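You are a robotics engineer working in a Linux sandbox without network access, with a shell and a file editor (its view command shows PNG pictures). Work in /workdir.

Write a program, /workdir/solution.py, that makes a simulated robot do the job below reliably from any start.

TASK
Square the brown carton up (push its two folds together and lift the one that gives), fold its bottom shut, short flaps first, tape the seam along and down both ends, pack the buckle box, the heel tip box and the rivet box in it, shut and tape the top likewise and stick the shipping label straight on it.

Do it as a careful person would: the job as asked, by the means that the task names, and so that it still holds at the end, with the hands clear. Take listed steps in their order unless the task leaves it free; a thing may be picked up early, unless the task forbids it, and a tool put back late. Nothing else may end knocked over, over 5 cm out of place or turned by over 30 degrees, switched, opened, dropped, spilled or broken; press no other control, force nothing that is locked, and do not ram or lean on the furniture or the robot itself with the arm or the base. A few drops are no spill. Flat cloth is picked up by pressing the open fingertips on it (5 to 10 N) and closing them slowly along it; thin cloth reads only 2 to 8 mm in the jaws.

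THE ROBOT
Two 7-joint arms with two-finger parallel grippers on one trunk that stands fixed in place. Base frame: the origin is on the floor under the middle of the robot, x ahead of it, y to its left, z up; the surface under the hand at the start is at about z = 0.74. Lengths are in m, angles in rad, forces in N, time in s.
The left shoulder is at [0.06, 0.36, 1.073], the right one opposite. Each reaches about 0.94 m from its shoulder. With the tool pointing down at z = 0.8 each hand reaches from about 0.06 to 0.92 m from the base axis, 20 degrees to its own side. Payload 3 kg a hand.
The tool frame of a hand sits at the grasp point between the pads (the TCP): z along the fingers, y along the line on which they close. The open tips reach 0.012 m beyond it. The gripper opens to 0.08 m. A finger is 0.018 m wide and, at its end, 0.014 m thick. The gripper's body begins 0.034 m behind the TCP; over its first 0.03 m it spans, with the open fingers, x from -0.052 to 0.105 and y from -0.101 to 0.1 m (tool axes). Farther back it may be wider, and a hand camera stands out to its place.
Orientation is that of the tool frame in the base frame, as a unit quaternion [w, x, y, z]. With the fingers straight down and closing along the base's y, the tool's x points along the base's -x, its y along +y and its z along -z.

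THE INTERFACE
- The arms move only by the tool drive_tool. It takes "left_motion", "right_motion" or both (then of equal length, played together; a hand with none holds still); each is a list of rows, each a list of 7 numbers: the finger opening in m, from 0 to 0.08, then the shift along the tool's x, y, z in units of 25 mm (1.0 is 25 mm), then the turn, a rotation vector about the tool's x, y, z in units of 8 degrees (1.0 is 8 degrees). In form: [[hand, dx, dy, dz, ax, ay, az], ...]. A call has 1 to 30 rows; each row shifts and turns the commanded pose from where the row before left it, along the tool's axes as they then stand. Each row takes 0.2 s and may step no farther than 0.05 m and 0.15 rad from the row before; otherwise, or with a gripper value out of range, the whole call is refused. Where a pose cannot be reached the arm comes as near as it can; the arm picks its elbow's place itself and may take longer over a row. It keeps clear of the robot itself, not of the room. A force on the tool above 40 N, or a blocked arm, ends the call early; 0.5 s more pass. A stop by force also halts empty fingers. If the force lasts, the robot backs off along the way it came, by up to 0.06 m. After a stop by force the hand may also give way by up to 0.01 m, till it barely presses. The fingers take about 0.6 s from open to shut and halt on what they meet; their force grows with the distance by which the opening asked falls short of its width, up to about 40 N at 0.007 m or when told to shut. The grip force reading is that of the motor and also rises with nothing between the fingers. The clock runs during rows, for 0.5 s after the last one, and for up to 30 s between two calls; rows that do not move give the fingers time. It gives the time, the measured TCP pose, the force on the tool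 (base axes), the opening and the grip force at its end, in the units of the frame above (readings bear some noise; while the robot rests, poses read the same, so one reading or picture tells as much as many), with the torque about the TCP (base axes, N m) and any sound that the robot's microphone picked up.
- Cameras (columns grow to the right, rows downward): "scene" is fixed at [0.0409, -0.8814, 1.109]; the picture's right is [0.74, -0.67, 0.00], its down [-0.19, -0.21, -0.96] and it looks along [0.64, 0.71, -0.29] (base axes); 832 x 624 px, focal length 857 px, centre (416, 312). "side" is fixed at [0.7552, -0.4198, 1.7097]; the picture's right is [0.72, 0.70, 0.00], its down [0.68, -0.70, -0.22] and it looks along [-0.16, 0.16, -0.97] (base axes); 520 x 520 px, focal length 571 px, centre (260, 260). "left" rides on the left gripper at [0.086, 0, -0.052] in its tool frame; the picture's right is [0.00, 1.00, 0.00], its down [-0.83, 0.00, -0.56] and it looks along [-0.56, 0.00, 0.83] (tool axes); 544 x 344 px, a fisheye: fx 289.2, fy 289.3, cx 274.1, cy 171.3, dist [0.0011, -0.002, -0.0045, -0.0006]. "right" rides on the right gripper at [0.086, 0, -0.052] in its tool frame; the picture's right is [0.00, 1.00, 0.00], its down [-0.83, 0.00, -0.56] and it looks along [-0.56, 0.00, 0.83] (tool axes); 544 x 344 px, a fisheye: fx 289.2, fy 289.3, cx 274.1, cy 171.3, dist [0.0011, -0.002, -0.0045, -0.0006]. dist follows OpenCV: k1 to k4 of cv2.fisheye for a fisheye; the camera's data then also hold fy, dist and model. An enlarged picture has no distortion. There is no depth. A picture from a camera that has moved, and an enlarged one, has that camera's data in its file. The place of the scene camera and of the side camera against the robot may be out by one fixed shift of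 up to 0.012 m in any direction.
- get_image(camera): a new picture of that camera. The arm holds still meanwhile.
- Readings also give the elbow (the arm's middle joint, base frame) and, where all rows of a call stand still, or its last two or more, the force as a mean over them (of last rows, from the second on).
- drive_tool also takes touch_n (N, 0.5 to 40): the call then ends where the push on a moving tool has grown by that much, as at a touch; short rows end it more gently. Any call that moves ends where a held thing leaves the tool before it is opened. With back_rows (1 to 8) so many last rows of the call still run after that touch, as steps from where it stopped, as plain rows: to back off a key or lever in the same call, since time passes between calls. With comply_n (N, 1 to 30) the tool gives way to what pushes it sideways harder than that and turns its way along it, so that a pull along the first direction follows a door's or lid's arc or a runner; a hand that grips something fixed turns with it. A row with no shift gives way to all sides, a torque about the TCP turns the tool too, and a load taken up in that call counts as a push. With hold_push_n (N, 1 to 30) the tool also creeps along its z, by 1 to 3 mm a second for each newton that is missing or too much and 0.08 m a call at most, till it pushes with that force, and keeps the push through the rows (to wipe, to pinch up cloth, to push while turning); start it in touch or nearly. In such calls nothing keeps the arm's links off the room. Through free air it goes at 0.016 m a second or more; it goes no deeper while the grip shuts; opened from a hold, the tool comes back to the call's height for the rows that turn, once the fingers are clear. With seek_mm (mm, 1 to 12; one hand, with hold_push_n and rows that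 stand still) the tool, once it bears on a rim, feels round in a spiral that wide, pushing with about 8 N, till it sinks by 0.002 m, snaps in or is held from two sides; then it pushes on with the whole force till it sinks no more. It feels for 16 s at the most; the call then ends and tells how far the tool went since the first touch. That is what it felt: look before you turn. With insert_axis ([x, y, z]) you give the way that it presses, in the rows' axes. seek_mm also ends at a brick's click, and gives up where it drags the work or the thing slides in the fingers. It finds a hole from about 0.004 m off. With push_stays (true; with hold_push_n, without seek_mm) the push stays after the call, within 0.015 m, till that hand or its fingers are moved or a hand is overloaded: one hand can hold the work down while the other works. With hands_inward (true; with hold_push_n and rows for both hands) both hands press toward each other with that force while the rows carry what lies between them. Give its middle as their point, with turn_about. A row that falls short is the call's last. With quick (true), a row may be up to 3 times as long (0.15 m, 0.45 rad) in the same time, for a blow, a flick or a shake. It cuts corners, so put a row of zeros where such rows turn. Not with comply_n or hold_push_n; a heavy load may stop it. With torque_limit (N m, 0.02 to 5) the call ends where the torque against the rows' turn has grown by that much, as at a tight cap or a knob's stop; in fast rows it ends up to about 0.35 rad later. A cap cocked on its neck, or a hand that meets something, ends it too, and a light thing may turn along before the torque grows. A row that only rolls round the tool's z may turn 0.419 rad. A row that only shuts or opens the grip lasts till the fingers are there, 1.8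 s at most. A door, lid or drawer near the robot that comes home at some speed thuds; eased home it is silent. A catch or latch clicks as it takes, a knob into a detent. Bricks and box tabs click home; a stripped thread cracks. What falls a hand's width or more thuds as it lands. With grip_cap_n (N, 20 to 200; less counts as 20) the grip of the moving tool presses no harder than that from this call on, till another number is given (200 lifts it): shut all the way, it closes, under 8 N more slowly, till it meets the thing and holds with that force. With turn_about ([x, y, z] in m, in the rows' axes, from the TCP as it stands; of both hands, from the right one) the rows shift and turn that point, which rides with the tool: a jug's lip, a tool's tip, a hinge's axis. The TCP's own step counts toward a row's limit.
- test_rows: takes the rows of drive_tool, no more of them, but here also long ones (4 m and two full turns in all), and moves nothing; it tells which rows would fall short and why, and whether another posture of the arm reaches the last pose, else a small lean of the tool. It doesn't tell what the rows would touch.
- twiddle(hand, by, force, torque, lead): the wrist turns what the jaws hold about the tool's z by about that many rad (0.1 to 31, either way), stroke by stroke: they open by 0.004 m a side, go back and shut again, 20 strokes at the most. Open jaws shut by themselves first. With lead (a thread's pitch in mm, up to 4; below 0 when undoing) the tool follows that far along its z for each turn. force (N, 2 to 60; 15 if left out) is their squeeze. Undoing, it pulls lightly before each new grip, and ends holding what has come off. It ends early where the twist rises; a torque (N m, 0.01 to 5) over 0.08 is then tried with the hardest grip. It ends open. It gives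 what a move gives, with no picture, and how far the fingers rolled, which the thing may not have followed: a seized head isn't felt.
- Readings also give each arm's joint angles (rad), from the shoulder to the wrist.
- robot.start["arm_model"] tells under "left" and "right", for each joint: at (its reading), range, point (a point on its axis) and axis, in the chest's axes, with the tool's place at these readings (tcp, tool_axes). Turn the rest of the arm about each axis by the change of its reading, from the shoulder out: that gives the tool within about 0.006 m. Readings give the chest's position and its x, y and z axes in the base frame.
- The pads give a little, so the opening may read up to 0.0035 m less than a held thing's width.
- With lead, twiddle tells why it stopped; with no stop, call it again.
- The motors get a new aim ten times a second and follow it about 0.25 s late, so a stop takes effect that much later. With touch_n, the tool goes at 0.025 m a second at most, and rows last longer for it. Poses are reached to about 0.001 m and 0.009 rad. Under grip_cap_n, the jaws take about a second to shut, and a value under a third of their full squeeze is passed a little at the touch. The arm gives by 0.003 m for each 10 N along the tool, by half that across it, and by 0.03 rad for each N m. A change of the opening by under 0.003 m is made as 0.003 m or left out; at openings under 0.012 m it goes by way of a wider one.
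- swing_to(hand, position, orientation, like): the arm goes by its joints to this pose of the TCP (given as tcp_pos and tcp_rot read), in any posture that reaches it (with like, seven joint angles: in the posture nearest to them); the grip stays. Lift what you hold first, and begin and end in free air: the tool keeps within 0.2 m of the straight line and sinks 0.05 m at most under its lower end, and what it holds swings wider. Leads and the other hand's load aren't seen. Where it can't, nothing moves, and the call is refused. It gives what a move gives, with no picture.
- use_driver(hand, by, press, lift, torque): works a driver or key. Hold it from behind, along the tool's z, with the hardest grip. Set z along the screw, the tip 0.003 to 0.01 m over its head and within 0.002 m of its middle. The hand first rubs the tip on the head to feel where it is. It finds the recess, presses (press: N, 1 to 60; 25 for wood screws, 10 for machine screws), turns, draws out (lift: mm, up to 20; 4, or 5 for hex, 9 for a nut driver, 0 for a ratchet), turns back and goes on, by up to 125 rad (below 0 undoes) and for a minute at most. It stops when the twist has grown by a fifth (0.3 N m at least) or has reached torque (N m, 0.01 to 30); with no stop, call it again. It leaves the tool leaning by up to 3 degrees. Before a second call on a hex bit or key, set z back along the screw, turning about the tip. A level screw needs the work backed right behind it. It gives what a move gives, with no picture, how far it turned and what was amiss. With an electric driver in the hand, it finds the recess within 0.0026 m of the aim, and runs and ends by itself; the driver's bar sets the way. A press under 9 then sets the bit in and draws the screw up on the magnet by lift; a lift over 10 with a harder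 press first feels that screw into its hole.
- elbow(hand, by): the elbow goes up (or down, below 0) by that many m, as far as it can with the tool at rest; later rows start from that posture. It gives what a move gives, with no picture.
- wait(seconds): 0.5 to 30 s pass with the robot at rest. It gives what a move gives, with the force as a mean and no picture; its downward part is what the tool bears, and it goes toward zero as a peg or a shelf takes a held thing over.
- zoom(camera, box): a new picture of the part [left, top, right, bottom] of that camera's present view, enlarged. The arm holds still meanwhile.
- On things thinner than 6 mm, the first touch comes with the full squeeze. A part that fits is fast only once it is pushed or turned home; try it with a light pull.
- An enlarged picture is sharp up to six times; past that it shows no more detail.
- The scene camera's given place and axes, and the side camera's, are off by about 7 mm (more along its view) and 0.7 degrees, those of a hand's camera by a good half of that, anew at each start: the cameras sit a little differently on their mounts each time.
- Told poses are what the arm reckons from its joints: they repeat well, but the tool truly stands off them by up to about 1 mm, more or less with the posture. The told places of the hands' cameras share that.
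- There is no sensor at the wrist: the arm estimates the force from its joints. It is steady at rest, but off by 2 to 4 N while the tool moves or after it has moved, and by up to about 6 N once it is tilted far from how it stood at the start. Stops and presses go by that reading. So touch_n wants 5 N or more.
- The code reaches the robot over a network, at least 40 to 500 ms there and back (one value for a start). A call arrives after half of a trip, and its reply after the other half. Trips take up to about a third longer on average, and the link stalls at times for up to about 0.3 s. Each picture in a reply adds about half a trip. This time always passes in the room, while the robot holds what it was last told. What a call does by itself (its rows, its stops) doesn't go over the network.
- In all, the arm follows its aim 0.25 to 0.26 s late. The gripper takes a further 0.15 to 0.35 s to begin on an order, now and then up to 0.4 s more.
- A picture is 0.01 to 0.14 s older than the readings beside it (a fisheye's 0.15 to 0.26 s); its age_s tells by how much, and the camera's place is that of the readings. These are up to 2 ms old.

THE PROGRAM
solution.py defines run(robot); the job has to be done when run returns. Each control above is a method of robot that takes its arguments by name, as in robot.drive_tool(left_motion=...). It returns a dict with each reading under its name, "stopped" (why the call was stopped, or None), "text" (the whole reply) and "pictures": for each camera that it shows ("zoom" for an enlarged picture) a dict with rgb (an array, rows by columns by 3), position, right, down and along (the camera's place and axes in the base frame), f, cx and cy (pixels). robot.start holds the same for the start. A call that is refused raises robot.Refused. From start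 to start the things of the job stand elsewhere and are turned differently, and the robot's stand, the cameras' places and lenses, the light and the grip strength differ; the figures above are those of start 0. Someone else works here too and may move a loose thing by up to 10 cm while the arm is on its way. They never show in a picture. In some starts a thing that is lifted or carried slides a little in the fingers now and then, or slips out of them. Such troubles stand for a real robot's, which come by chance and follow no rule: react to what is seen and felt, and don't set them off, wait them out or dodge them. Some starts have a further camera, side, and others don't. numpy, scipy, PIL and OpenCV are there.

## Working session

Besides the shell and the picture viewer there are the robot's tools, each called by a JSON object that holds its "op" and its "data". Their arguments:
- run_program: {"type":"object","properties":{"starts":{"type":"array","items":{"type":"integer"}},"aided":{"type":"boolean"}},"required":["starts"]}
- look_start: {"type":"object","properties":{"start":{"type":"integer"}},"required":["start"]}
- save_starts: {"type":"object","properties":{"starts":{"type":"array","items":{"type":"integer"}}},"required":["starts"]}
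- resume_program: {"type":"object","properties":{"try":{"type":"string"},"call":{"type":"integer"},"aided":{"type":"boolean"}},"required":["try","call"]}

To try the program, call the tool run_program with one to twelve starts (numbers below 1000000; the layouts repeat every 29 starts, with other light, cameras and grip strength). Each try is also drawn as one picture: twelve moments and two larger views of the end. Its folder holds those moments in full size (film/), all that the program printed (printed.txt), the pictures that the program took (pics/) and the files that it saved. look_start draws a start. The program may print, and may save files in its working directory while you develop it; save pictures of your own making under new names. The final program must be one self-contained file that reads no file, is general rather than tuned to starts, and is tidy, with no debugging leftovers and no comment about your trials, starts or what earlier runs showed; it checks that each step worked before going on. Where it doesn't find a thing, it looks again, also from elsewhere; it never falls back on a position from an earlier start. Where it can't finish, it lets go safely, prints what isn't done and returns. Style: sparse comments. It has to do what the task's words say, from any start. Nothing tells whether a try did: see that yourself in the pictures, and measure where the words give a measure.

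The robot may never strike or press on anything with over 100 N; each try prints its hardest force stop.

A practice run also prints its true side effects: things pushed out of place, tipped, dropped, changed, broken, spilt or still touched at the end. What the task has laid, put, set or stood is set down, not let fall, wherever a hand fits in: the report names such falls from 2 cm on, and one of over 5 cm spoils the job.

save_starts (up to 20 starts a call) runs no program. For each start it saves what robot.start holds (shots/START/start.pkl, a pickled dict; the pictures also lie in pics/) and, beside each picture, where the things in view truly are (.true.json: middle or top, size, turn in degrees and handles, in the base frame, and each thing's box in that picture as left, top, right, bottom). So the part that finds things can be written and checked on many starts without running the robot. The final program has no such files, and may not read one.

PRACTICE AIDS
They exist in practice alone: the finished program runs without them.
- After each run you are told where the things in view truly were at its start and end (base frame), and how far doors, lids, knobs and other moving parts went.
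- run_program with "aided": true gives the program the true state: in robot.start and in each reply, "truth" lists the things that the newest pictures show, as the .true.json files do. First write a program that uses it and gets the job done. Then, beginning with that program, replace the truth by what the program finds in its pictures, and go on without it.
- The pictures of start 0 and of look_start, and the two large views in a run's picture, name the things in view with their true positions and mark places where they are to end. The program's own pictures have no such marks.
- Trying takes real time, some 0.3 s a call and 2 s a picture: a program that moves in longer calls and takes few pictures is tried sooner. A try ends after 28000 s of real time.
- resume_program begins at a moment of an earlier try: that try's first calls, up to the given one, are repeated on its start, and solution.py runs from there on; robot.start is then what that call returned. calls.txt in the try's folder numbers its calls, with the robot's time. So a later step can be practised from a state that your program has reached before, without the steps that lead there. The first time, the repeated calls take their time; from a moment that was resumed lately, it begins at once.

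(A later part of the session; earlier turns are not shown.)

```bash
cd /workdir && cat src/e_job.py src/g_shut.py
```

```text
# ---------------------------------------------------------------- the job

class Job:
    def __init__(self, robot):
        self.robot = robot
        self.arms = Arms(robot)
        self.eyes = {hand: Eye() for hand in SIDE}
        self.level, self.lower, self.flaps = ON_FLAPS, 0, (0, 0)
        self.has_gun = False
        self.lifted_from = {}

    # ---- looking

    def view(self, hand, held=()):
        picture = self.robot.get_image(camera=hand)['pictures'][hand]
        return View(picture, self.eyes[hand], self.arms.width(hand), held)

    def look(self, **poses):
        with suppress(Short):
            self.arms.move(**{hand: [pose._replace(w=0.08), Pose(), Pose()] for hand, pose in poses.items()})
        self.arms.realign(poses, 0.0025, 0.02)
        return [self.view(hand) for hand in poses]

    def look_from_sides(self, target, azimuth=70, distance=0.35, pitch=50, hands=SIDE):
        self.rise(max(0.96, target[2] + 0.16), *hands)
        return self.look(**{h: kept_aside(h, view_of(h, target, distance, -SIDE[h] * azimuth, pitch), target[1])
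                            for h in hands})

    def rise(self, height, *hands):
        low = [h for h in hands or SIDE if self.arms.aim[h].p[2] < height - 0.01]
        if low:
            self.arms.move(**{h: Pose(at(self.arms.aim[h].p, height)) for h in low})

    def parked(self, hand, aside=0.33):
        return Pose(vec(0.47, max(self.place[1], -0.25) + aside * SIDE[hand], 1.08), rot(Z, -45 * SIDE[hand]) @ DOWN)

    def survey(self):
        """Finds the table's edge and the things on it."""
        places = {'left': 0.1, 'right': -0.42}
        views = self.look(**{h: view_pose(vec(0.38, y, 1.2), 0, 70) for h, y in places.items()})
        self.edge = self.table_edge(views)
        for ahead, aside in ((0.07, 0), (0.11, 0.08), (0.03, -0.08)):
            views += self.look(**{h: view_pose(vec(self.edge + ahead, y + aside, 1.2), 0, 58) for h, y in places.items()})
            middle = vec(self.edge + 0.2, -0.25, 0)
            guess = search(views, flat, tan, middle, 0.24, range(-180, 0, 10), 0.02)
            lying = calibrate(views, flat, brown, guess)
            tray = locate(views[::2], slab(TRAY, TABLE), tray_colour, middle + 0.35 * Y, 0.24, range(0, 180, 10))
            feeder = locate(views[::2], slab(FEEDER, TABLE), slate, tray.values + 0.17 * X, 0.22, range(-45, 45, 10))
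            tape_gun = locate(views[1::2], gun, red, middle - 0.35 * Y, 0.24, range(-180, 180, 10))
            if min(lying.match, tray.match, feeder.match, tape_gun.match) > 0.35:
                break
        else:
            raise Trouble('not all things of the job were found')
        self.place, self.tray, self.feeder, self.gun = lying.values, tray.values, feeder.values, tape_gun.values
        self.fixtures = np.vstack([rim(self.tray, np.array(TRAY) / 2), rim(self.feeder, (0.075, 0.06), (-0.015, 0))])

    @staticmethod
    def table_edge(views):
        xs = np.arange(0.2, 0.6, 0.002)
        found = []
        for view in views:
            for y in view.place()[0][1] + np.arange(-0.2, 0.2, 0.01):
                uv = view.pixels(np.column_stack([xs, xs * 0 + y, xs * 0 + TABLE]))
                lit = (sample(view.light, uv) > -0.45) & view.shows(uv)
                lit = np.convolve(lit, np.ones(5), 'same') > 4.5
                if lit.any():
                    found.append(xs[np.argmax(lit) - 2])
        return np.median(found)

    def spot(self, deep, wide, overhang=0.0, least=0.525):
        """The place best reached by both arms that has this much free room to the front and to the sides."""
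        place = vec(max(0.525, least, self.edge + deep - overhang), -0.17, 0)
        while room(self.fixtures, place, (deep, wide)) < 0:
            place[1] -= 0.005
        return place

    def level_reach(self):
        """How far ahead the carton must be for the level left hand to get behind it clear of the right shoulder."""
        return 0.405 + np.sqrt(max(0.205 ** 2 - (self.spot(0.13, 0.125)[1] - SHOULDER['right'][1]) ** 2, 0))

    def taping_spot(self):
        """Far enough from the right shoulder, or turned enough, for the gun to go down the near end."""
        place = vec(max(np.clip(self.edge + 0.25, 0.567, 0.58), self.edge + 0.115), -0.17, 11)
        while room(self.fixtures, place, (0.2, 0.095)) < 0:
            place += vec(0, -0.005, -0.4 * (place[2] > 0))
        return place

    # ---- taking and leaving things

    def find(self, name, hand, near, shape, colour, yaws):
        """Seeks a loose thing with one hand's camera, from several sides if need be."""
        self.rise(0.98, hand)
        for azimuth, distance, reach in ((0, 0.33, 0.16), (-40, 0.38, 0.22), (40, 0.38, 0.22), (0, 0.48, 0.36)):
            azimuth += bearing(at(near, 0) - SHOULDER[hand]) / 2
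            views = self.look(**{hand: view_of(hand, at(near, TABLE + 0.03), distance, azimuth, 62)})
            found = locate(views, shape, colour, near, reach, yaws)
            if found.match > 0.55 and (name not in BOXES or shows_box(views[0], name, shape(found.values)[0], found.values)):
                return found.values
        raise Trouble(f'the {name} was not found')

    def pick(self, name, hand, near, shape, colour, yaws, grip_of, force, width):
        """Looks at a thing from just above till it is seen to lie there, then grips it and lifts it a little."""
        arms = self.arms
        place = self.find(name, hand, near, shape, colour, yaws)
        for _ in range(6):
            grip = grip_of(place)
            found = fit(self.look(**{hand: grip._replace(p=grip.p + Z * 0.13)}), shape, colour, place, (0.02, 0.02, 10), WIDE)
            if found.match < 0.55:
                place = self.find(name, hand, place, shape, colour, yaws)
                continue
            place, grip = found.values, grip_of(found.values)
            arms.one(hand, grip._replace(p=grip.p + Z * 0.03))
            if not arms.one(hand, grip._replace(step=0.005), touch_n=9) and abs(arms.pinch(hand, force) - width) < 0.005:
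                self.lifted_from.setdefault(name, place)
                with suppress(Slipped):
                    arms.one(hand, Pose(grip.p + Z * 0.03, step=0.008))
                    return place
            arms.one(hand, Pose(w=0.08))
            self.rise(0.9, hand)
        raise Trouble(f'the {name} could not be gripped')

    def take_gun(self):
        self.gun = self.pick('tape gun', 'right', self.gun, gun, red, range(-180, 180, 10), gun_grip, 200, 0.022)
        self.has_gun = True

    def put_gun(self, place, height):
        arms = self.arms
        grip = gun_grip(place)._replace(w=None)
        arms.one('right', grip._replace(p=grip.p + Z * height, step=0.03), Pose(grip.p + Z * 0.02, step=0.025))
        arms.one('right', grip._replace(step=0.004), touch_n=12)
        arms.one('right', Pose(w=0.06))
        self.gun, self.has_gun = place, False
        self.rise(0.98, 'right')


    def return_gun(self):
        """Sees to it that the gun lies where it was first taken from."""
        home = self.lifted_from.get('tape gun')
        for _ in range(0 if home is None else 4):
            self.gun = self.find('tape gun', 'right', self.gun, gun, red, range(-180, 180, 10))
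            if span(self.gun, home) < 0.025 and abs(wrap(self.gun[2] - home[2])) < 15:
                return
            self.attempt(self.take_gun)
            self.let_go()
        if home is not None:
            raise Trouble('the tape gun is not back in its place')

    def attempt(self, step, *arguments):
        """Runs a step whose outcome is looked at next; if it goes wrong, the hands let go first."""
        try:
            step(*arguments)
        except Trouble as trouble:
            print('Trying again:', trouble)
            self.let_go()

    def let_go(self):
        """Sets down whatever is held, opens the fingers and lifts the hands clear."""
        arms = self.arms
        if self.has_gun and arms.width('right') < 0.01:
            self.gun, self.has_gun = at(arms.aim['right'].p, self.gun[2]), False
        if self.has_gun:
            arms.one('right', arms.shifted('right', Z * 0.1, step=0.015))
        free = ['left'] if self.has_gun else SIDE
        arms.move(**{hand: Pose(w=min(arms.width(hand) + 0.02, 0.08)) for hand in free})
        with suppress(Short):
            arms.move(**{hand: arms.shifted(hand, arms.aim[hand].R[:, 2] * -0.03, step=0.01) for hand in free})
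        with suppress(Short):
            self.rise(1.05, *free)
        if self.has_gun:
            arms.one('left', self.parked('left'))
            self.put_gun(self.lifted_from['tape gun'], 0.2)

    # ---- folding

    def fit_carton(self, views):
        """Fits the standing carton, first as it should be, then anywhere near and with its flaps at other stages."""
        shape = standing(self.level, self.lower)
        spread = (0.05, 0.05, 20, 2, 10, 10, 10, 10)
        fits = [fit(views, shape, brown, vec(*self.place, 90, *self.flaps * 2), spread, WIDE)]
        for flaps in (self.flaps, (0, 0), (0, 65), (40, 85), (90, 90)):
            if max(f.match for f in fits) > 0.75:
                break
            guess = search(views, shape, brown, vec(*self.place, 90, *flaps * 2), 0.14, np.arange(-45, 135, 10), 0.02)
            fits.append(fit(views, shape, brown, guess, spread, WIDE))
        return max(fits, key=lambda f: f.match)

    def find_carton(self, hands=SIDE):
        for azimuth, distance in ((70, 0.36), (35, 0.42), (100, 0.4)):
            self.views = self.look_from_sides(at(self.place, self.level + 0.02), azimuth, distance, hands=hands)
            found = self.fit_carton(self.views)
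            if found.match > 0.6:
                self.place = found.values[:3]
                return Carton(found.values, self.level)
        raise Trouble('the carton was not found')

    def turn_carton(self, box, goal):
        """Slides the carton to a place and turns it on the way, by one of its long flaps."""
        arms = self.arms
        out, angle = -box.across, box.long_flaps[0]
        hold = Pose(box.hinge('long', out) + Z * 0.053 - out * 0.03 * sin(angle), tool(-Z, -box.along), 0.03 + 0.05 * abs(sin(angle)))
        arms.move(left=self.parked('left'), right=hold._replace(p=hold.p + Z * 0.09))
        arms.one('right', hold._replace(step=0.02))
        if arms.pinch('right', 200) < 0.001:
            raise Trouble('the flap was missed')
        turn = goal[2] - box.yaw
        way = [(box.middle, 0), (goal, turn)]
        if abs(turn) > 30:
            roomy = self.spot(0.14, 0.14, 0.03)
            way[1:1] = [(roomy, turn * 0.3), (roomy, turn * 0.7)]
        arms.one('right', *(carried(hold, box.middle, at(place, self.level + 0.002), rot(Z, by), 0.007) for place, by in way))
        arms.one('right', Pose(w=0.03))
        self.place = goal

    def fold_short_flaps(self, box):
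        """Both hands fold the short flaps well past level, so that they spring back less."""
        arms = self.arms
        outs = {hand: box.along * side for hand, side in SIDE.items()}

        def way(hand, angles):
            return [on_short_flap(box, outs[hand], angle) for angle in angles]

        def near(hand):
            pose = on_short_flap(box, outs[hand], 0, 0.04)
            return [pose._replace(p=pose.p + Z * 0.08), on_short_flap(box, outs[hand], 0, 0.015)]

        arms.both(near)
        arms.both(lambda hand: way(hand, steps(-10, 115, 4.3)))
        self.flaps = (0, 65)
        arms.wait(8)
        arms.both(lambda hand: way(hand, steps(115, 50, 6)))
        arms.both(lambda hand: arms.shifted(hand, Z * 0.08 + outs[hand] * 0.1))

    def fold_long_flaps(self, box):
        """The right hand keeps the short flaps down till the left has the first long flap over them."""
        arms = self.arms
        along, across = box.along, box.across
        hinge = box.hinge('long', across)
        hold = Pose(hinge + Z * 0.055 - along * 0.097, tool(along, Z), 0.03)
        press = Pose(box.point(0, -0.04, HINGE['short'] + 0.011), tool(-Z, -across), 0.08)

        def rolled(angle):
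            return carried(hold, hinge, hinge, rot(along, angle), 0.004)

        arms.move(left=[hold._replace(p=hold.p - along * 0.04 + across * 0.05 + Z * 0.12), Pose(hold.p - along * 0.04)],
                  right=press._replace(p=press.p + Z * 0.13))
        arms.one('right', Pose(press.p + Z * 0.045), press._replace(step=0.006))
        arms.one('left', hold._replace(step=0.01))
        if arms.pinch('left', 40) < 0.001:
            raise Trouble('the flap was missed')
        arms.one('left', rolled(40))
        arms.one('right', Pose(press.p + Z * 0.04, step=0.01), Pose(press.p + Z * 0.13))
        arms.one('left', rolled(68))
        near = on_long_flap(box, -across, 0, 0.04)
        arms.one('right', near._replace(p=near.p + Z * 0.08), on_long_flap(box, -across, 0, 0.015),
                 *(on_long_flap(box, -across, angle) for angle in steps(-10, 90, 3)))
        self.flaps = (40, 85)
        arms.wait(3)
        arms.one('right', *(on_long_flap(box, -across, angle) for angle in steps(90, 40, 5)))
        arms.one('right', arms.shifted('right', Z * 0.1 - across * 0.15))
        arms.one('left', rolled(40), Pose(w=0.025), Pose(), Pose())
        arms.one('left', arms.shifted('left', flap_axes(across, 40)[0] * 0.04 - along * 0.01, step=0.01))
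        arms.one('left', arms.shifted('left', Z * 0.1))

    def fold_flaps(self):
        """Does whatever the carton still needs till its long flaps lean over the short ones."""
        for _ in range(10):
            box = self.find_carton()
            if min(box.long_flaps) > 28:
                return box
            if min(box.short_flaps) > 45:
                step, goal = self.fold_long_flaps, self.taping_spot()
                ready = span(self.place, goal) < 0.008 and abs(box.yaw - goal[2]) < 3
            else:
                step, goal = self.fold_short_flaps, self.spot(0.09, 0.125) + 90 * Z
                ready = span(self.place, goal) < 0.1 and abs(box.yaw - goal[2]) < 8
            if ready:
                self.attempt(step, box)
            else:
                self.attempt(self.turn_carton, box, goal)
        raise Trouble('the flaps would not fold')

    # ---- taping

    def hold_shut(self, box):
        arms = self.arms
        first = on_both_long_flaps(box, 30)
        arms.move(left=first._replace(p=first.p + Z * 0.1), right=self.parked('right'))
        arms.one('left', first._replace(p=first.p + Z * 0.02), *(on_both_long_flaps(box, a) for a in steps(30, 90, 5)),
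                 on_both_long_flaps(box, 90, 0.006)._replace(step=0.003))
        arms.bear(12, left=-Z)

    def roller(self):
        p, R = self.arms.pose('right')
        return p + R @ DOWN @ (ROLLER - GRIP)

    def roll_onto_wall(self, box, point, tilt, normal):
        """Feels for an end wall with the roller, by force and torque or the jaws' give, and returns where it is."""
        arms = self.arms

        def load():
            return np.concatenate([arms.force('right'), arms.torque('right') / 0.06])

        free, width = load(), arms.width('right')
        newton = np.concatenate([normal, np.cross(self.roller() - arms.pose('right')[0], normal) / 0.06])
        for depth in np.arange(-0.002, 0.022, 0.0015):
            arms.one('right', roller_on(box, point - normal * depth, tilt, normal, step=0.002), Pose(), Pose(), Pose())
            push = (load() - free) @ newton / (newton @ newton)
            if push > 3 or arms.width('right') > width + 0.0004:
                return point - normal * (depth - max(push, 3) * gun_give(box, tilt, normal) @ normal)
        raise Trouble('the roller did not meet the carton')

    def straighten_gun(self, box):
        """Hangs the gun nose down and pushes it against the carton's side, which undoes any droop in the jaws."""
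        side = box.point(0.075, TABLE - GUN_LEVEL - SHORT - BOARD, 0.03)
        self.arms.one('right', Pose(at(self.arms.aim['right'].p, 0.96), step=0.02), *(
            roller_on(box, side - box.across * gap + Z * up, 92, box.along, step=step) for gap, up, step in
            ((0.11, 0.07, 0.03), (0.1, 0, 0.03), (0.01, 0, 0.015), (-0.003, 0, 0.004), (-0.003, 0, 0.004), (0.01, 0.07, 0.02))))

    def cut_tape(self, box, end):
        self.arms.one('right', roller_on(box, end, 45, -box.along, 2, 0.012))
        for force in np.arange(4, 11, 1.5):
            self.arms.one('right', roller_on(box, end, 58, -box.along, force, 0.004), Pose())
            if self.arms.heard('snap'):
                return

    def tape_far_end(self, box):
        """Rolls the tape up the far end and onto the seam, and returns where that corner was felt."""
        arms, along = self.arms, box.along
        far = box.point(LONG + BOARD, 0, HINGE['long'] + BOARD / 2)
        clear = far + along * 0.008 - Z * TAB
        arms.one('right', *(roller_on(box, point, 92, along, step=step) for point, step in (
            (clear + along * 0.008 + Z * 0.09, 0.03), (clear + along * 0.008, 0.03), (clear, 0.004))), Pose(), Pose(), Pose())
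        sag = clear + along * ROLLER_RADIUS - self.roller()
        far = self.roll_onto_wall(box, far + sag - Z * TAB, 92, along) + Z * TAB
        arms.one('right', roller_on(box, far - Z * TAB, 92, along, 5.8, 0.002),
                 *(roller_on(box, far, 92, along * cos(a) + Z * sin(a), force) for a, force in ((0, 5.8), (30, 5.5), (60, 6), (90, 9))),
                 roller_on(box, far - along * 0.02, 96, Z, 10))
        return at(far, (self.roller() + sag)[2] - ROLLER_RADIUS)

    def tape_near_end(self, box, near):
        """Rolls the tape down the near end with the handle almost level, where the jaws bear the push best."""
        arms, along = self.arms, box.along
        first = near - Z * 0.006
        arms.one('right', roller_on(box, near, 42, Z, 6.5), roller_on(box, near, 42, unit(Z - along), 1),
                 roller_on(box, near - along * 0.003, 42, -along), roller_on(box, first - along * 0.006, 8, -along, step=0.012),
                 roller_on(box, first - along * 0.004, 8, -along), Pose(), Pose(), Pose())
        first = self.roll_onto_wall(box, first, 8, -along)
        end = at(first, near[2] - TAB)
        arms.one('right', roller_on(box, first, 8, -along, 7, 0.002), roller_on(box, end + Z * 0.003, 8, -along, 10, 0.004))
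        return end

    def tape_seam(self, box):
        """Tapes from the far end to the near one; the left hand makes way for the roller and then holds again."""
        arms, along, across = self.arms, box.along, box.across
        self.straighten_gun(box)
        far = self.tape_far_end(box)
        near = far - along * 2 * (LONG + BOARD)
        arms.one('right', roller_on(box, far - along * 0.065, 100, Z, 8))
        arms.one('left', arms.shifted('left', Z * 0.03, step=0.01), arms.shifted('left', Z * 0.08 + across * 0.2))
        arms.one('right', roller_on(box, near + along * 0.09, 75, Z, 8), roller_on(box, near + along * 0.022, 42, Z, 6.5))
        press = Pose(box.point(0.01, 0.045, HINGE['long'] + 0.015), tool(-Z * cos(20) - across * sin(20), -along), 0.0)
        arms.one('left', press._replace(p=press.p + Z * 0.05 + across * 0.12), Pose(press.p + Z * 0.015), press._replace(step=0.004))
        arms.bear(20, left=-Z)
        end = self.tape_near_end(box, near)
        self.flaps = (90, 90)
        self.cut_tape(box, end)
        arms.one('right', roller_on(box, end - along * 0.022, 58, -along, step=0.008),
                 roller_on(box, end - along * 0.022 + Z * 0.015 - across * 0.15, 58, -along, step=0.02))
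        arms.one('left', arms.shifted('left', Z * 0.03, step=0.01), arms.shifted('left', Z * 0.11 + across * 0.12))
        arms.one('right', roller_on(box, far - along * 0.16 + Z * 0.02 - across * 0.25, 62, step=0.025))

    def tape_once(self, box):
        self.hold_shut(box)
        self.take_gun()
        self.arms.bear(16, left=-Z)
        self.tape_seam(box)
        self.put_gun(self.lifted_from['tape gun'], 0.2)

    def is_taped(self, box):
        """Whether tape, told from the card beside it by its tint, runs along the seam and down both ends."""
        top = HINGE['long'] + BOARD / 2
        near, far = (box.point(end * (LONG + BOARD), 0, top) for end in (-1, 1))
        views = self.look(left=view_of('left', near, 0.34, box.yaw - 58, 48), right=view_of('right', far, 0.36, box.yaw + 120, 48))

        def taped(view, point, run):
            def tint(aside):
                patch = [point + box.across * (aside + u) + run * v for u in (-0.003, 0, 0.003) for v in (-0.003, 0, 0.003)]
                return vec(view.mean(view.warm, patch), view.mean(view.sunny, patch))
            return min(np.abs(tint(0.011 * side) - tint(0.045 * side)).sum() for side in (-1, 1)) > 0.04

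        seam = [any(taped(view, box.point(u, 0, top), box.along) for view in views) for u in np.linspace(-0.09, 0.09, 10)]
        tabs = [np.mean([taped(view, end - Z * down, Z) for down in (0.014, 0.022, 0.03, 0.038)]) > 0.7
                for view, end in zip(views, (near, far))]
        return all(seam + tabs)

    def tape_shut(self):
        for done in range(4):
            box = self.fold_flaps()
            if min(box.long_flaps) > 72 and self.is_taped(box):
                return
            if done < 3:
                self.attempt(self.tape_once, box)
        raise Trouble('the tape would not stick')
```

```bash
cd /workdir && cat src/h_pack.py src/c_things.py
```

```text
    # ---- packing

    def box_shape(self, size):
        def shape(values):
            on_tray = room(np.array([values[:2]]), self.tray, np.array(TRAY[:2]) / 2) < 0
            return slab(size, TABLE + TRAY[2] * on_tray)(values)
        return shape

    def box_grip(self, hand, size, place):
        """Grips a box across its top, the camera on the side that suits the wrist, leaning clear of the feeder."""
        middle = bearing(at(place, 0) - SHOULDER[hand]) - 20 * SIDE[hand]
        R = rot(Z, middle + wrap(place[2] - middle, 180)) @ DOWN
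        p = at(place, self.box_shape(size)(place)[0][:, 2].max() - 0.003)
        if room(rim(self.feeder, (0.075, 0.06), (-0.015, 0)), vec(*place[:2], place[2]), (0.021, 0.102)) < 0.012:
            toward = R[:, 1] * np.sign(R[:, 1] @ (at(self.feeder, 0) - p))
            R, p = rot(np.cross(toward, Z), 7) @ R, at(p, max(p[2], LABEL_LEVEL - 0.035))
        return Pose(p, R, min(size[1] + 0.03, 0.08))

    def release_pose(self, hand, box, offset):
        """As low in the carton as the hand goes between the flaps, leaning toward the shoulder where reach asks it."""
        for lean in range(0, 31, 3):
            R = rot(box.across, lean * SIDE[hand]) @ tool(-Z, box.across)
            pose = Pose(box.point(offset, 0, HINGE['long'] + FLAP - 0.029 + 0.075 * sin(lean)), R)
            if stretch(hand, pose._replace(p=pose.p + Z * 0.09)) < REACH:
                break
        return pose

    def put_in(self, name, offset):
        arms, size = self.arms, BOXES[name]
        hand, idle = ('left', 'right') if self.place[1] > -0.25 else ('right', 'left')
        self.rise(1.0)
        arms.one(idle, self.parked(idle, 0.4 if idle == 'right' else 0.7))
        self.pick(name, hand, self.tray, self.box_shape(size), box_colour(name), range(0, 180, 10),
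                  lambda place: self.box_grip(hand, size, place), 20, size[1])
        arms.one(hand, Pose(at(arms.aim[hand].p, 0.99), step=0.03))
        for _ in range(3):
            low = self.release_pose(hand, Carton(vec(*self.place, 90, 0, 0, 0, 0), self.level), offset)
            arms.one(hand, low._replace(p=low.p + Z * 0.1, step=0.03), Pose())
            found = self.fit_carton([self.view(hand, [block(Z * size[2] / 2, np.array(size) / 2 + 0.008)])])
            if found.match < 0.6 or span(found.values, self.place) < 0.005:
                break
            self.place = found.values[:3]
        arms.one(hand, low._replace(step=0.015))
        arms.one(hand, Pose(w=arms.width(hand) + 0.008))
        arms.one(hand, Pose(low.p + Z * 0.1))

    def filled(self):
        """The share of the carton's floor that is covered by boxes."""
        box = self.find_carton()
        self.arms.one('left', self.parked('left'))
        view, = self.look(right=view_of('right', box.point(), 0.3, box.yaw - 90, 85))
        floor = [box.point(u, v, -0.01) for u in np.linspace(-0.1, 0.1, 60) for v in np.linspace(-0.07, 0.07, 40)]
        return view.mean(goods(view), floor)

    def pack(self):
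        share = self.filled()
        for name, offset in zip(BOXES, (0.0, 0.056, -0.056)):
            enough = share + 0.035
            for _ in range(4):
                self.attempt(self.put_in, name, offset)
                share = self.filled()
                if share > enough:
                    break
            else:
                raise Trouble(f'the {name} could not be packed')

    # ---- labelling

    def find_label(self):
        shape = slab(LABEL, LABEL_LEVEL)
        near = self.feeder - heading(self.feeder[2]) * 0.038
        self.rise(0.98, 'left')
        for azimuth, distance in ((0, 0.22), (-25, 0.26), (25, 0.26)):
            views = self.look(left=view_of('left', at(near, LABEL_LEVEL), distance, near[2] + azimuth, 50))
            found = locate(views, shape, paper, near, 0.04, near[2] + np.arange(-15, 16, 5), 0.005)
            if found.match > 0.5:
                return found.values
        return None

    def take_label(self, place):
        arms, ahead = self.arms, heading(place[2])
        tip = at(place, LABEL_LEVEL) - ahead * (LABEL[0] / 2 - 0.01)
        arms.one('left', label_grip(tip - ahead * 0.04 + Z * 0.1, ahead, 40, 0.03), label_grip(tip - ahead * 0.04, ahead, 40),
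                 label_grip(tip, ahead, 40, step=0.008))
        arms.pinch('left', 20)
        arms.one('left', label_grip(tip - ahead * 0.01 + Z * 0.02, ahead, 40, step=0.005),
                 label_grip(tip - ahead * 0.05 + Z * 0.15, ahead, 40, step=0.015))

    def lay_label(self, box):
        """Sets the label's free end on the left long flap, lowers the rest along it and presses it down."""
        arms, along = self.arms, box.along
        end = box.point(LABEL[0] / 2, 0.039, HINGE['long'] + BOARD / 2)

        def held(angle, up=0.0, step=0.004):
            tip = end + (LABEL[0] - 0.011) * (Z * sin(angle) - along * cos(angle)) + Z * up
            return label_grip(tip, along, np.interp(angle, (10, 46), (52, 40)), step=step)

        arms.one('left', held(46, 0.06, 0.025), held(46, 0.006, 0.01), held(46, -0.001, 0.002), *map(held, steps(46, 10, 3)))
        arms.one('left', Pose(w=0.012))
        arms.one('left', arms.shifted('left', Z * 0.012 - along * 0.025, step=0.004), arms.shifted('left', Z * 0.07 - along * 0.05))
        middle = end - along * LABEL[0] / 2
        R = tool(-Z * cos(15) - box.across * sin(15), box.across)
        for opening in (0.025, 0.06):
            arms.one('left', Pose(middle + Z * 0.04, R, opening), Pose(middle + Z * 0.0125, step=0.006))
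            arms.bear(9, left=-Z)
            arms.one('left', Pose(middle + Z * 0.04, step=0.01))

    def stick_label(self):
        self.arms.one('right', self.parked('right'))
        for _ in range(4):
            place = self.find_label()
            if place is None:
                break
            self.attempt(self.move_label, place)
            box = self.find_carton()
            found = locate(self.views, slab(LABEL, box.point(up=HINGE['long'] + BOARD / 2)[2]), bare,
                           box.point(0, 0.039), 0.04, box.yaw + np.arange(-20, 21, 5), 0.005)
            if found.match > 0.6:
                if abs(found.values[2] - box.yaw) > 6:
                    raise Trouble('the label sits askew')
                return
        raise Trouble('the label is neither on the carton nor in its feeder')

    def move_label(self, place):
        self.take_label(place)
        self.lay_label(self.find_carton(['right']))

    # ---- going through it

    def stages(self):
        return [('finding the things', self.survey), ('squaring the carton up', self.square_up),
                ('standing it bottom up', self.stand_up), ('folding the bottom', self.fold_flaps),
                ('taping the bottom', self.tape_shut), ('turning it over', self.turn_over), ('packing', self.pack),
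                ('folding the top', self.fold_flaps), ('taping the top', self.tape_shut), ('labelling', self.stick_label),
                ('putting the tape gun back', self.return_gun)]


def run(robot):
    job = Job(robot)
    stages = job.stages()
    try:
        while stages:
            stages[0][1]()
            stages.pop(0)
    except (Trouble, robot.Refused) as trouble:
        print(f'Stopped: {trouble}. Not done:', ', '.join(name for name, _ in stages))
        for ending in (job.let_go, job.return_gun):
            with suppress(Trouble, robot.Refused):
                ending()
# ---------------------------------------------------------------- the things

BOARD, INSET = 0.0035, 0.0025
LONG, SHORT, FLAP = 0.105, 0.075, 0.0765
HINGE = {'long': 0.048, 'short': 0.044}
FLAT = np.array([LONG + SHORT, HINGE['long'] + FLAP])
ON_FLAPS, ON_BOTTOM, ON_END = TABLE + 0.1243, TABLE + 0.0503, TABLE + LONG + BOARD
BOXES = {'buckle box': (0.1, 0.052, 0.036), 'heel tip box': (0.11, 0.048, 0.038), 'rivet box': (0.07, 0.045, 0.032)}
TRAY = (0.24, 0.15, 0.008)
LABEL, LABEL_LEVEL = (0.09, 0.06, 0.0004), TABLE + 0.075
FEEDER = (0.118, 0.12, 0.075)
GUN_LEVEL = TABLE + 0.029
HANDLE, HANDLE_HALF = vec(-0.0908, -0.0176, 0), (0.0627, 0.0105, 0.015)
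HUB, ROLLER, GRIP = vec(0.033, 0.009, 0.024), vec(0.1405, -0.0505, 0), vec(-0.047, -0.0176, 0)
ROLLER_RADIUS, TAB = 0.012, 0.047


def brown(v):
    return np.minimum(ramp(v.warm, 0.04, 0.17), ramp(v.sunny, 0.06, 0.22))


def tan(v):
    return brown(v) * ramp(v.light, -0.75, -0.55)


def red(v):
    return ramp(v.warm, 0.3, 0.55) * ramp(v.sunny, 0.4, 0.25)


def slate(v):
    return ramp(v.light, -0.45, -0.7) * ramp(np.abs(v.warm) + np.abs(v.sunny), 0.45, 0.3) * ramp(v.warm, 0.16, 0.1)


def paper(v):
    return ramp(v.light, -0.7, -0.35)


def bare(v):
    return 1 - brown(v)


def paint(name, v):
    if name == 'buckle box':
        return ramp(v.sunny, -0.08, -0.25) * ramp(v.warm, 0.0, -0.1)
    if name == 'heel tip box':
        return ramp(v.warm, -0.1, -0.3) * ramp(v.sunny, 0.0, 0.12)
    return ramp(v.sunny - v.warm, 0.15, 0.4) * ramp(v.warm, -0.1, -0.03)


def tray_colour(v):
    dark_brown = np.minimum(ramp(v.warm, 0.05, 0.17), ramp(v.light, -0.42, -0.6))
    return np.max([dark_brown] + [0.7 * paint(name, v) for name in BOXES], axis=0)


def box_colour(name):
    return lambda v: np.maximum(paint(name, v), 0.7 * ramp(v.light, 0.05, 0.2))


def goods(v):
    return np.max([bare(v) * ramp(v.light, -0.6, -0.4)] + [paint(name, v) for name in BOXES], axis=0)


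def carton(opening=90.0, lower=(0, 0, 0, 0), upper=(0, 0, 0, 0)):
    """Walls and flaps about the carton's middle, with its long side along x and its flaps' angles in turn."""
    side = SHORT * heading(opening)
    corners = [-LONG * X - side, LONG * X - side, LONG * X + side, -LONG * X + side]
    solids = []
    for k, kind in enumerate(('long', 'short') * 2):
        a, b = corners[k], corners[(k + 1) % 4]
        along, half = unit(b - a), np.linalg.norm(b - a) / 2
        out = np.cross(along, Z)
        middle = (a + b + out * BOARD) / 2
        solids.append(block(middle, (half, BOARD / 2, HINGE[kind]), np.column_stack([along, out, Z])))
        for up, angle in ((-Z, lower[k]), (Z, upper[k])):
            flap = up * cos(angle) - out * sin(angle)
            solids.append(block(middle + up * HINGE[kind] + flap * FLAP / 2, (half - INSET, FLAP / 2, BOARD / 2),
                                np.column_stack([along, flap, np.cross(along, flap)])))
    return solids


def tube(values):
    """The carton lying on a long wall: x, y and yaw of its middle, and how far it is opened."""
    x, y, yaw, opening = values
    return placed(carton(opening), vec(x, y, TABLE + BOARD + SHORT * sin(opening)), rot(Z, yaw) @ rot(X, 90))


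def flat(values):
    return tube([*values, 2.0])


def standing(level, lower=0):
    """The carton with its middle at a level: x, y, yaw, shear, and the angles of its upper flaps."""
    def shape(values):
        return placed(carton(values[3], [lower] * 4, values[4:]), at(values, level), rot(Z, values[2]))
    return shape


def on_end(values):
    """The carton with its bottom shut, standing on a short wall: x, y and the direction that its bottom faces."""
    return placed(carton(upper=[90] * 4), at(values, ON_END), rot(Z, values[2]) @ rot(Y, 90))


def slab(size, base):
    def shape(values):
        return [block(vec(*values[:2], base + size[2] / 2), np.array(size) / 2, rot(Z, values[2]))]
    return shape


def gun(values):
    """The tape gun's red handle and hub as it lies on the table."""
    hub = np.array([HUB + 0.0365 * heading(a) for a in range(0, 360, 20)])
    return placed([block(HANDLE, HANDLE_HALF), hub], vec(*values[:2], GUN_LEVEL), rot(Z, values[2]))


def rim(place, half, offset=(0, 0)):
    """Points round a rectangle on the table."""
    line = np.linspace(-1, 1, 15)
    square = [(a, b) for a in line for b in (-1, 1)] + [(b, a) for a in line for b in (-1, 1)]
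    return place[:2] + (np.array(square) * half[:2] + offset) @ rot(Z, place[2])[:2, :2].T


def shows_box(view, name, solid, place):
    """Whether the top of a box that was fitted has its colour, round a label that has not."""
    frame, label = (view.mean(paint(name, view), np.insert(rim(place, np.array(BOXES[name]) / 2 - inset), 2, solid[:, 2].max(), 1))
                    for inset in (0.0025, 0.014))
    return frame - label > 0.35


def gun_rim(place):
    return np.vstack([rim(place, (0.05, 0.05), HUB[:2]), rim(place, HANDLE_HALF, HANDLE[:2]),
                      rim(place, (0.03, 0.015), (0.123, -0.045))])


def room(points, place, half):
    """The least distance of points from a rectangle; below zero if some lie in it."""
    out = np.abs((points - place[:2]) @ rot(Z, place[2])[:2, :2]) - half
    return np.where(out.min(1) > 0, np.linalg.norm(out, axis=1), out.max(1)).min()
```

```bash
cd /workdir && cat tools/t.sh tools/s.sh build.sh dev/log.py; ls runs 2>/dev/null | tail -5; ls | head -40
```

```text
#!/bin/bash
# t.sh run [from stage] : trace without the fits
R=$(ls -d /workdir/runs/$1* | head -1)
awk -v k="${2:-0}" '/^== /{on=($2>=k)} on' $R/trace.txt | grep -v "${X:-zzzz}" | sed 's/ drive//; s/(0\./(./g; s/ 0\./ ./g; s/-0\./-./g; s/-0\([ ,)]\)/0\1/g' | cut -c1-${W:-170}
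#!/bin/bash
# s.sh run... : short summary of dev runs
cd /workdir/runs
for n in "$@"; do for d in ${n}_*; do
echo "$d: $(grep '^== ' $d/trace.txt | awk '{printf "%s@%s ", $2, $NF}')"
awk '/^[0-9]/{n=$1} /^PRINT|SHORT/{print "  " n ": " $0} /STOP|thud/{s=$0; sub(/.*(STOP|SOUND)/,"",s); printf " [%s %s:%s]", $1, $3, s} END{print ""}' $d/trace.txt | cut -c1-${W:-230}
done; done
#!/bin/bash
# build.sh [last stage] [run stage] : development build; build.sh final
cd /workdir
if [ "$1" = final ]; then cat src/*.py > solution.py; python3 -m py_compile solution.py; exit; fi
python3 - "$@" <<'PY'
import sys,glob,base64,pickle
a=sys.argv[1:]; s=''.join(open(f).read() for f in sorted(glob.glob('src/*.py')))+open('dev/log.py').read()
s+=f"LAST = {int(a[0]) if a else 99}\n"
if len(a)>1:
    b=open(f'runs/{a[1]}/state_{int(a[2]):02d}.pkl','rb').read(); b=pickle.dumps((int(a[3]),*pickle.loads(b)[1:])) if len(a)>3 else b; s+=f"RESUME = {base64.b64encode(b)!r}\n"; print('resume',a[1],'call',pickle.loads(b)[1])
else: s+="RESUME = None\n"
open('solution.py','w').write(s); compile(s,'solution.py','exec')
PY
# ---- dev only
import pickle, sys, base64, traceback, time
np.set_printoptions(precision=4, suppress=True, linewidth=250)
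TRACE = open('trace.txt', 'w', buffering=1)
JOINTS = open('joints.txt', 'w', buffering=1)
LOG = []; THINGS = []
_print = print
def print(*a): _print(*a); TRACE.write('PRINT ' + ' '.join(map(str, a)) + '\n')
def _f(v, k=3): return '(' + ' '.join(f'{x:.{k}f}' for x in v) + ')'
def _state(T):
    s = ''
    c = T.get('brown carton')
    if c: s += f" C{_f(c['centre'])} y{c['yaw']:.0f} t{c['tilt']}"
    for n in ('right wall', 'left wall'):
        if 'brown carton ' + n in T: s += f" w{T['brown carton ' + n]['now']:.0f}"; break
    for e in ('bottom', 'top'):
        s += ' ' + e[0].upper() + ':' + ','.join(f"{T[k]['now']:.0f}" if k in T else '' for n in ('left', 'right', 'front', 'back') for k in [f'brown carton {n} {e} flap'])
    return s
class Spy:
    def __init__(s, robot, n): s.r = robot; s.n = n; s.start = robot.start; s.truth = {}
    def __getattr__(s, name):
        def call(**k):
            fr = sys._getframe(1); names = []
            while fr and len(names) < 1:
                if fr.f_code.co_name not in ('play', 'move', 'one', 'both', 'wait', 'pinch', 'view', 'look', '<listcomp>', 'look_from_sides', '_view', '<lambda>', 'follow', '<dictcomp>'): names.append(f'{fr.f_code.co_name}:{fr.f_lineno}')
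                fr = fr.f_back
            r = getattr(s.r, name)(**k); s.n += 1
            T = s.truth = {t['name']: t for t in r.get('truth', [])}
            THINGS.append((s.n, names[0], {k: (t['centre'], t.get('yaw'), t.get('tilt')) for k, t in T.items() if not k.startswith('brown carton ')},
                           {h: (r[h + '_tcp_pos'], r[h + '_tcp_rot'], r[h + '_width']) for h in SIDE if h + '_tcp_pos' in r}))
            if name != 'get_image': pickle.dump(THINGS, open('things.pkl', 'wb'))
            line = f"{s.n} {r.get('clock', 0):.0f}s {names[0]} {name[:5]}"
            for h in SIDE:
                if h + '_tcp_pos' in r and (h + '_motion' in k or name == 'wait' or np.linalg.norm(r[h + '_contact_force']) > 5):
                    line += f" {h[0].upper()}{_f(r[h + '_tcp_pos'])} F{_f(r[h + '_contact_force'], 0)} w{r[h + '_width'] * 1000:.1f}" + (f" T{r['right_ft_torque'][1]:.2f} G{r['right_grasp_force']:.0f}" if h == 'right' and JOB.has_gun else '')
            if name != 'get_image': line += _state(T)
            if r.get("stopped"): line += " STOP " + r["stopped"].replace("stopped in row", "row").replace("the force on the tool passed its limit at", "").replace("(the readings are from after the stop)", "")[:70]
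            for t in r.get('text', '').split('\n'):
                if 'out of reach' in t or 'fell short' in t: line += '\n   SHORT ' + t[:6] + t[t.find(':'):][:150] + str([r.get(h + '_joint angles') for h in SIDE if h in t[:6]])
            if 'left_joint angles' in r: JOINTS.write(f"{s.n} {names[0]} " + ' '.join(_f(r[h + '_joint angles'], 2) for h in SIDE) + '\n')
            for t in r.get('text', '').split('\n'):
                if 'sound' in t or 'heard' in t or 'thud' in t: line += ' SOUND ' + t[:60]
            if name != "get_image": TRACE.write(line + "\n")
            if name == 'get_image':
                LOG.append(dict(n=s.n, hand=k['camera'], where=names[0], truth=T, mount=JOB.eyes[k['camera']].mount.copy(), cast=JOB.eyes[k['camera']].cast, w=JOB.arms.width(k['camera'])))
                pickle.dump(LOG, open('log.pkl', 'wb'))
            return r
        return call
def _watch(name):
    f = globals()[name]
    def g(*a, **k):
        r = f(*a, **k); c = sys._getframe(1).f_code.co_name
        if c not in ('calibrate',):
            if c == 'locate': c = sys._getframe(3).f_code.co_name
            TRACE.write(f'   {name} {c} {_f(r.values[:2], 4)} {_f(r.values[2:], 1)} m{r.match:.2f}' + (' ' + ' '.join(_f(e.mount * 1000, 1) for e in JOB.eyes.values()) if name == 'calibrate' else '') + '\n')
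        return r
    globals()[name] = g
_watch('fit'); _watch('calibrate')
for _n in ('is_taped', 'filled', 'posture'):
    def _w(f, n=_n):
        def g(*a, **k):
            r = f(*a, **k); TRACE.write(f'   {n} -> {r}\n'); return r
        return g
    setattr(Job, _n, _w(getattr(Job, _n)))
_locate = locate
def locate(*a, **k): return _locate(*a, **k)
def run(robot):
    global JOB
    first, n = 0, 0
    if RESUME: first, n, state, aim = pickle.loads(base64.b64decode(RESUME))
    spy = Spy(robot, n); JOB = job = Job(spy)
    if RESUME:
        for h, (m, c) in state.pop('eyes').items(): job.eyes[h].mount, job.eyes[h].cast = m, c
        if 'gun_home' in state: state['lifted_from'] = {'tape gun': state.pop('gun_home')}
        job.__dict__.update(state); job.arms.aim = {h: Pose(*a) for h, a in aim.items()}
    for k, stage in enumerate(job.stages()):
        stage = stage[-1] if isinstance(stage, tuple) else stage
        if k < first: continue
        state = {a: v for a, v in job.__dict__.items() if a not in ('robot', 'arms', 'eyes', 'views')}
        state['eyes'] = {h: (e.mount, e.cast) for h, e in job.eyes.items()}
        pickle.dump((k, spy.n, state, {h: tuple(a) for h, a in job.arms.aim.items()}), open(f'state_{k:02d}.pkl', 'wb'))
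        TRACE.write(f'== {k} {stage.__name__} after call {spy.n}\n')
        if k > LAST: break
        try: stage()
        except Exception as e:
            tb = traceback.extract_tb(e.__traceback__)
            msg = f'FAILED {k} {stage.__name__}: {e!r} at ' + ' '.join(f'{t.name}:{t.lineno}' for t in tb[1:])
            print(msg); break
    TRACE.write(f'== end after call {spy.n}\n')
063_start5
064_start5
065_start5
066_start16
067_start5
__pycache__
build.sh
dev
pics
runs
shots
solution.py
src
start0
tools
v
```

```bash
cd /workdir && cat src/b_sight.py
```

```text
# ---------------------------------------------------------------- sight

FRAME = (800, 520)
CORNERS = np.array([[x, y, z] for x in (-1, 1) for y in (-1, 1) for z in (-1, 1)], float)
WIDE = (20, 12, 7, 4, 3)
Fit = namedtuple('Fit', 'values match')


def block(middle, half, axes=np.eye(3)):
    return middle + (CORNERS * half) @ np.transpose(axes)


def placed(solids, p, R):
    return [p + solid @ R.T for solid in solids]


def ramp(value, low, high):
    return np.clip((value - low) / (high - low), 0, 1)


def sample(image, uv):
    uv = (np.asarray(uv) - 0.5).astype(np.float32)
    rows = uv.reshape(-1, uv.shape[-2], 2)
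    found = cv2.remap(image, rows, None, cv2.INTER_LINEAR, borderMode=cv2.BORDER_REPLICATE)
    return found.reshape(uv.shape[:-1] + image.shape[2:])


def finger_solids(width):
    solids = []
    for side in (-1, 1):
        pad = block(vec(0, side * (width / 2 + 0.007), 0), (0.01, 0.0085, 0.0125))
        crank = block(vec(0, side * (width / 2 + 0.014), -0.027), (0.011, 0.014, 0.012))
        solids.append(np.vstack([pad, crank]))
    return solids


class Eye:
    """What is learnt about a hand camera: how it sits on its mount, and its colour cast."""

    def __init__(self):
        self.mount = np.zeros(6)
        self.cast = None


class View:
    """A hand camera's picture, freed of distortion, with colours taken relative to the table's."""

    def __init__(self, picture, eye, width, held=()):
        self.eye = eye
        self.slack = np.zeros(3)
        self.f = picture['f']
        self.middle = np.array(FRAME) / 2
        self.told = np.array(picture['position']), np.column_stack([picture[k] for k in ('right', 'down', 'along')])
        lens = np.array([[self.f, 0, picture['cx'] - 0.5], [0, picture['fy'], picture['cy'] - 0.5], [0, 0, 1]])
        plain = np.array([[self.f, 0, self.middle[0] - 0.5], [0, self.f, self.middle[1] - 0.5], [0, 0, 1]])
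        maps = cv2.fisheye.initUndistortRectifyMap(lens, np.array(picture['dist'], float), np.eye(3), plain, FRAME,
                                                   cv2.CV_32FC1)
        rgb = np.asarray(picture['rgb'], np.float32)[..., :3]
        self.rgb = cv2.remap(cv2.GaussianBlur(rgb, (0, 0), 0.6), *maps, cv2.INTER_LINEAR)
        self.seen = cv2.remap(np.ones(rgb.shape[:2], np.float32), *maps, cv2.INTER_LINEAR) > 0.999
        axes = self.told[1] @ np.column_stack([Y, -X * cos(LENS_TILT) - Z * sin(LENS_TILT),
                                               Z * cos(LENS_TILT) - X * sin(LENS_TILT)]).T
        fingers = placed([*finger_solids(width), *held], self.told[0] - axes @ LENS, axes)
        self.seen &= cv2.dilate(self.cover(fingers), np.ones((13, 13))) == 0
        tone = np.log(cv2.GaussianBlur(self.rgb, (0, 0), 0.7) + 6)
        if eye.cast is None:
            eye.cast = self.table_tone(tone)
        tone -= eye.cast
        self.light = tone.mean(2)
        self.warm = tone[..., 0] - tone[..., 1]
        self.sunny = tone[..., 1] - tone[..., 2]

    def table_tone(self, tone):
        """The commonest colour among the bright pixels."""
        tone = tone[self.seen]
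        tone = tone[tone.mean(1) > np.percentile(tone.mean(1), 50)][::7]
        mode = np.median(tone, axis=0)
        for _ in range(5):
            off = tone - mode
            apart = np.abs(np.diff(off)).sum(1) + 0.3 * np.abs(off.mean(1))
            mode = np.median(tone[apart < np.percentile(apart, 40)], axis=0)
        return mode

    def place(self):
        p, R = self.told
        return p + R @ self.eye.mount[:3] + self.slack, R @ turned(self.eye.mount[3:])

    def pixels(self, points):
        p, R = self.place()
        d = (points - p) @ R
        return self.middle + self.f * d[..., :2] / np.maximum(d[..., 2:], 0.01)

    def rays(self, uv):
        d = np.concatenate([(uv - self.middle) / self.f, np.ones_like(uv[..., :1])], -1)
        return d / np.linalg.norm(d, axis=-1, keepdims=True)

    def on_plane(self, uv, z):
        p, R = self.place()
        d = self.rays(uv) @ R.T
        return p + d * (z - p[2]) / np.minimum(d[..., 2:], -1e-3)

    def shows(self, uv):
        within = np.all((uv > 1) & (uv < np.array(FRAME) - 1), axis=-1)
        return within & (sample(self.seen.astype(np.float32), uv) > 0.99)

    def mean(self, image, points):
        """The mean of an image over the visible points; nan if too few of them show."""
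        uv = self.pixels(np.reshape(points, (-1, 3)))
        shown = self.shows(uv)
        return sample(image, uv)[shown].mean() if shown.mean() > 0.3 else np.nan

    def cover(self, solids):
        mask = np.zeros(FRAME[::-1], np.uint8)
        for solid in solids:
            hull = cv2.convexHull(np.round((self.pixels(solid) - 0.5) * 8).astype(np.int32))
            cv2.fillConvexPoly(mask, hull, 1, shift=3)
        return mask

    def outline(self, solids, gap=6):
        """Points along the silhouette: the corners that each lies between, its pixel and the outward normal."""
        ends, spots, normals, first = [], [], [], 0
        for solid in solids:
            uv = self.pixels(solid)
            hull = cv2.convexHull(uv.astype(np.float32), returnPoints=False)[:, 0]
            for i, j in zip(hull, np.roll(hull, -1)):
                d = uv[j] - uv[i]
                count = min(int(np.linalg.norm(d) / gap + 0.5), 150)
                if count:
                    ends.append(np.tile([first + i, first + j], (count, 1)))
                    spots.append(uv[i] + np.outer((np.arange(count) + 0.5) / count, d))
                    normals.append(np.tile(unit([d[1], -d[0]]), (count, 1)))
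            first += len(solid)
        ends, spots, normals = map(np.vstack, (ends, spots, normals))
        mask = self.cover(solids).astype(np.float32)
        free = (sample(mask, spots + 2 * normals) < 0.3) & (sample(mask, spots + 5 * normals) < 0.3)
        return ends[free], spots[free], normals[free]

    def edges(self, solids, colour, reach):
        """Seeks the coloured thing's edge across its silhouette. Gives corners, rays and the count of places tried."""
        ends, spots, normals = self.outline(solids)
        shown = self.shows(spots - 3 * normals) & self.shows(spots + 3 * normals) if len(spots) else []
        if not np.any(shown):
            return np.zeros((0, 2), int), np.zeros((0, 3)), 0
        ends, spots, normals = ends[shown], spots[shown], normals[shown]
        offsets = np.arange(-reach - 3, reach + 3.1, 0.5)
        across = spots[:, None] + normals[:, None] * offsets[:, None]
        rgb, tint = sample(self.rgb, across), sample(colour(self), across)
        step = np.linalg.norm(rgb[:, 8:-4] - rgb[:, 4:-8], axis=2)
        gate = ramp(tint[:, :-12] - tint[:, 12:], 0.2, 0.6) * (self.shows(across[:, :-12]) & self.shows(across[:, 12:]))
        best = np.argmax(step * gate * (1 - 0.3 * np.abs(offsets[6:-6]) / reach), axis=1)
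        rows = np.arange(len(best))
        near = np.clip(best[:, None] + np.arange(-3, 4), 0, step.shape[1] - 1)
        weight = np.maximum(step[rows[:, None], near] - 0.6 * step[rows, best][:, None], 1e-6)
        found = (weight * offsets[6:-6][near]).sum(1) / weight.sum(1)
        good = gate[rows, best] > 0.2
        return ends[good], self.rays(spots + normals * found[:, None])[good], len(spots)

    def misses(self, solids, ends, rays):
        """By how many pixels the rays pass the edges that they belong to."""
        p, R = self.place()
        corners = np.vstack(solids) - p
        normal = np.cross(corners[ends[:, 0]], corners[ends[:, 1]])
        return self.f * np.sum(normal * (rays @ R.T), axis=1) / np.linalg.norm(normal, axis=1)


def search(views, shape, colour, guess, reach, yaws, grid=0.01):
    """Best place and yaw for a shape near a guess: its colour just within the silhouette, and not beyond."""
    line = np.arange(-reach, reach + 1e-9, grid)
    shifts = np.array([[x, y, 0] for x in line for y in line])
    tints = [np.pad(np.where(v.seen, cv2.blur(colour(v), (3, 3)), 0.4)[1:-1, 1:-1], 1, constant_values=0.4) for v in views]
    best = (-np.inf, None)
    for yaw in yaws:
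        solids = shape(vec(*guess[:2], yaw, *guess[3:]))
        corners = np.vstack(solids)
        score = np.zeros(len(shifts))
        for view, tint in zip(views, tints):
            ends, spots, normals = view.outline(solids, 10)
            if not len(spots):
                continue
            p, R = view.place()
            depth = np.linalg.norm(corners[ends].mean(1) - p, axis=1, keepdims=True)
            margin = normals * 0.7 * grid * view.f / depth
            for sign in (-1, 1):
                points = p + view.rays(spots + sign * margin) @ R.T * depth
                score -= sign * sample(tint.astype(np.float32), view.pixels(points + shifts[:, None])).mean(1)
        k = np.argmax(score - 0.3 * np.linalg.norm(shifts, axis=1))
        if score[k] > best[0]:
            best = score[k], vec(*(guess[:2] + shifts[k, :2]), yaw, *guess[3:])
    return best[1]


def fit(views, shape, colour, guess, spread, reaches=(12, 7, 4, 3)):
    """Fits a shape's values to the edges in the views. The match is the share of its silhouette that is borne out."""
    guess, spread = np.array(guess, float), np.array(spread, float)
    state = np.zeros(len(guess))

    def misses(state):
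        solids = shape(guess + state * spread)
        return np.concatenate([view.misses(solids, ends, rays) for view, (ends, rays, _) in zip(views, found)])

    def costs(state):
        off = misses(state) * 4 / reach
        return np.concatenate([np.sign(off) * np.sqrt(np.log1p(off ** 2)), state])

    for reach in reaches:
        solids = shape(guess + state * spread)
        found = [view.edges(solids, colour, reach) for view in views]
        state = least_squares(costs, state, max_nfev=12).x
    match = np.sum(np.abs(misses(state)) < 2) / max(sum(tried for _, _, tried in found), 20)
    return Fit(guess + state * spread, match)


def locate(views, shape, colour, guess, reach, yaws, grid=0.01):
    return fit(views, shape, colour, search(views, shape, colour, guess, reach, yaws, grid), (0.05, 0.05, 20))


def calibrate(views, shape, colour, guess):
    """Finds the cameras' mounts from several views of one thing, allowing each view the arm's own small error."""
    eyes = list({id(view.eye): view.eye for view in views}.values())

    def seen_so(values):
        mounts, slacks = np.split(values[3:], [6 * len(eyes)])
        for eye, mount in zip(eyes, mounts.reshape(-1, 6)):
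            eye.mount = mount
        for view, slack in zip(views, slacks.reshape(-1, 3)):
            view.slack = slack
        return shape(values[:3])

    spread = [0.05, 0.05, 10] + ([0.003] * 3 + [0.005] * 3) * len(eyes) + [0.0005] * 3 * len(views)
    found = fit(views, seen_so, colour, np.concatenate([guess, np.zeros(len(spread) - 3)]), spread, WIDE)
    return Fit(found.values[:3], found.match)
```

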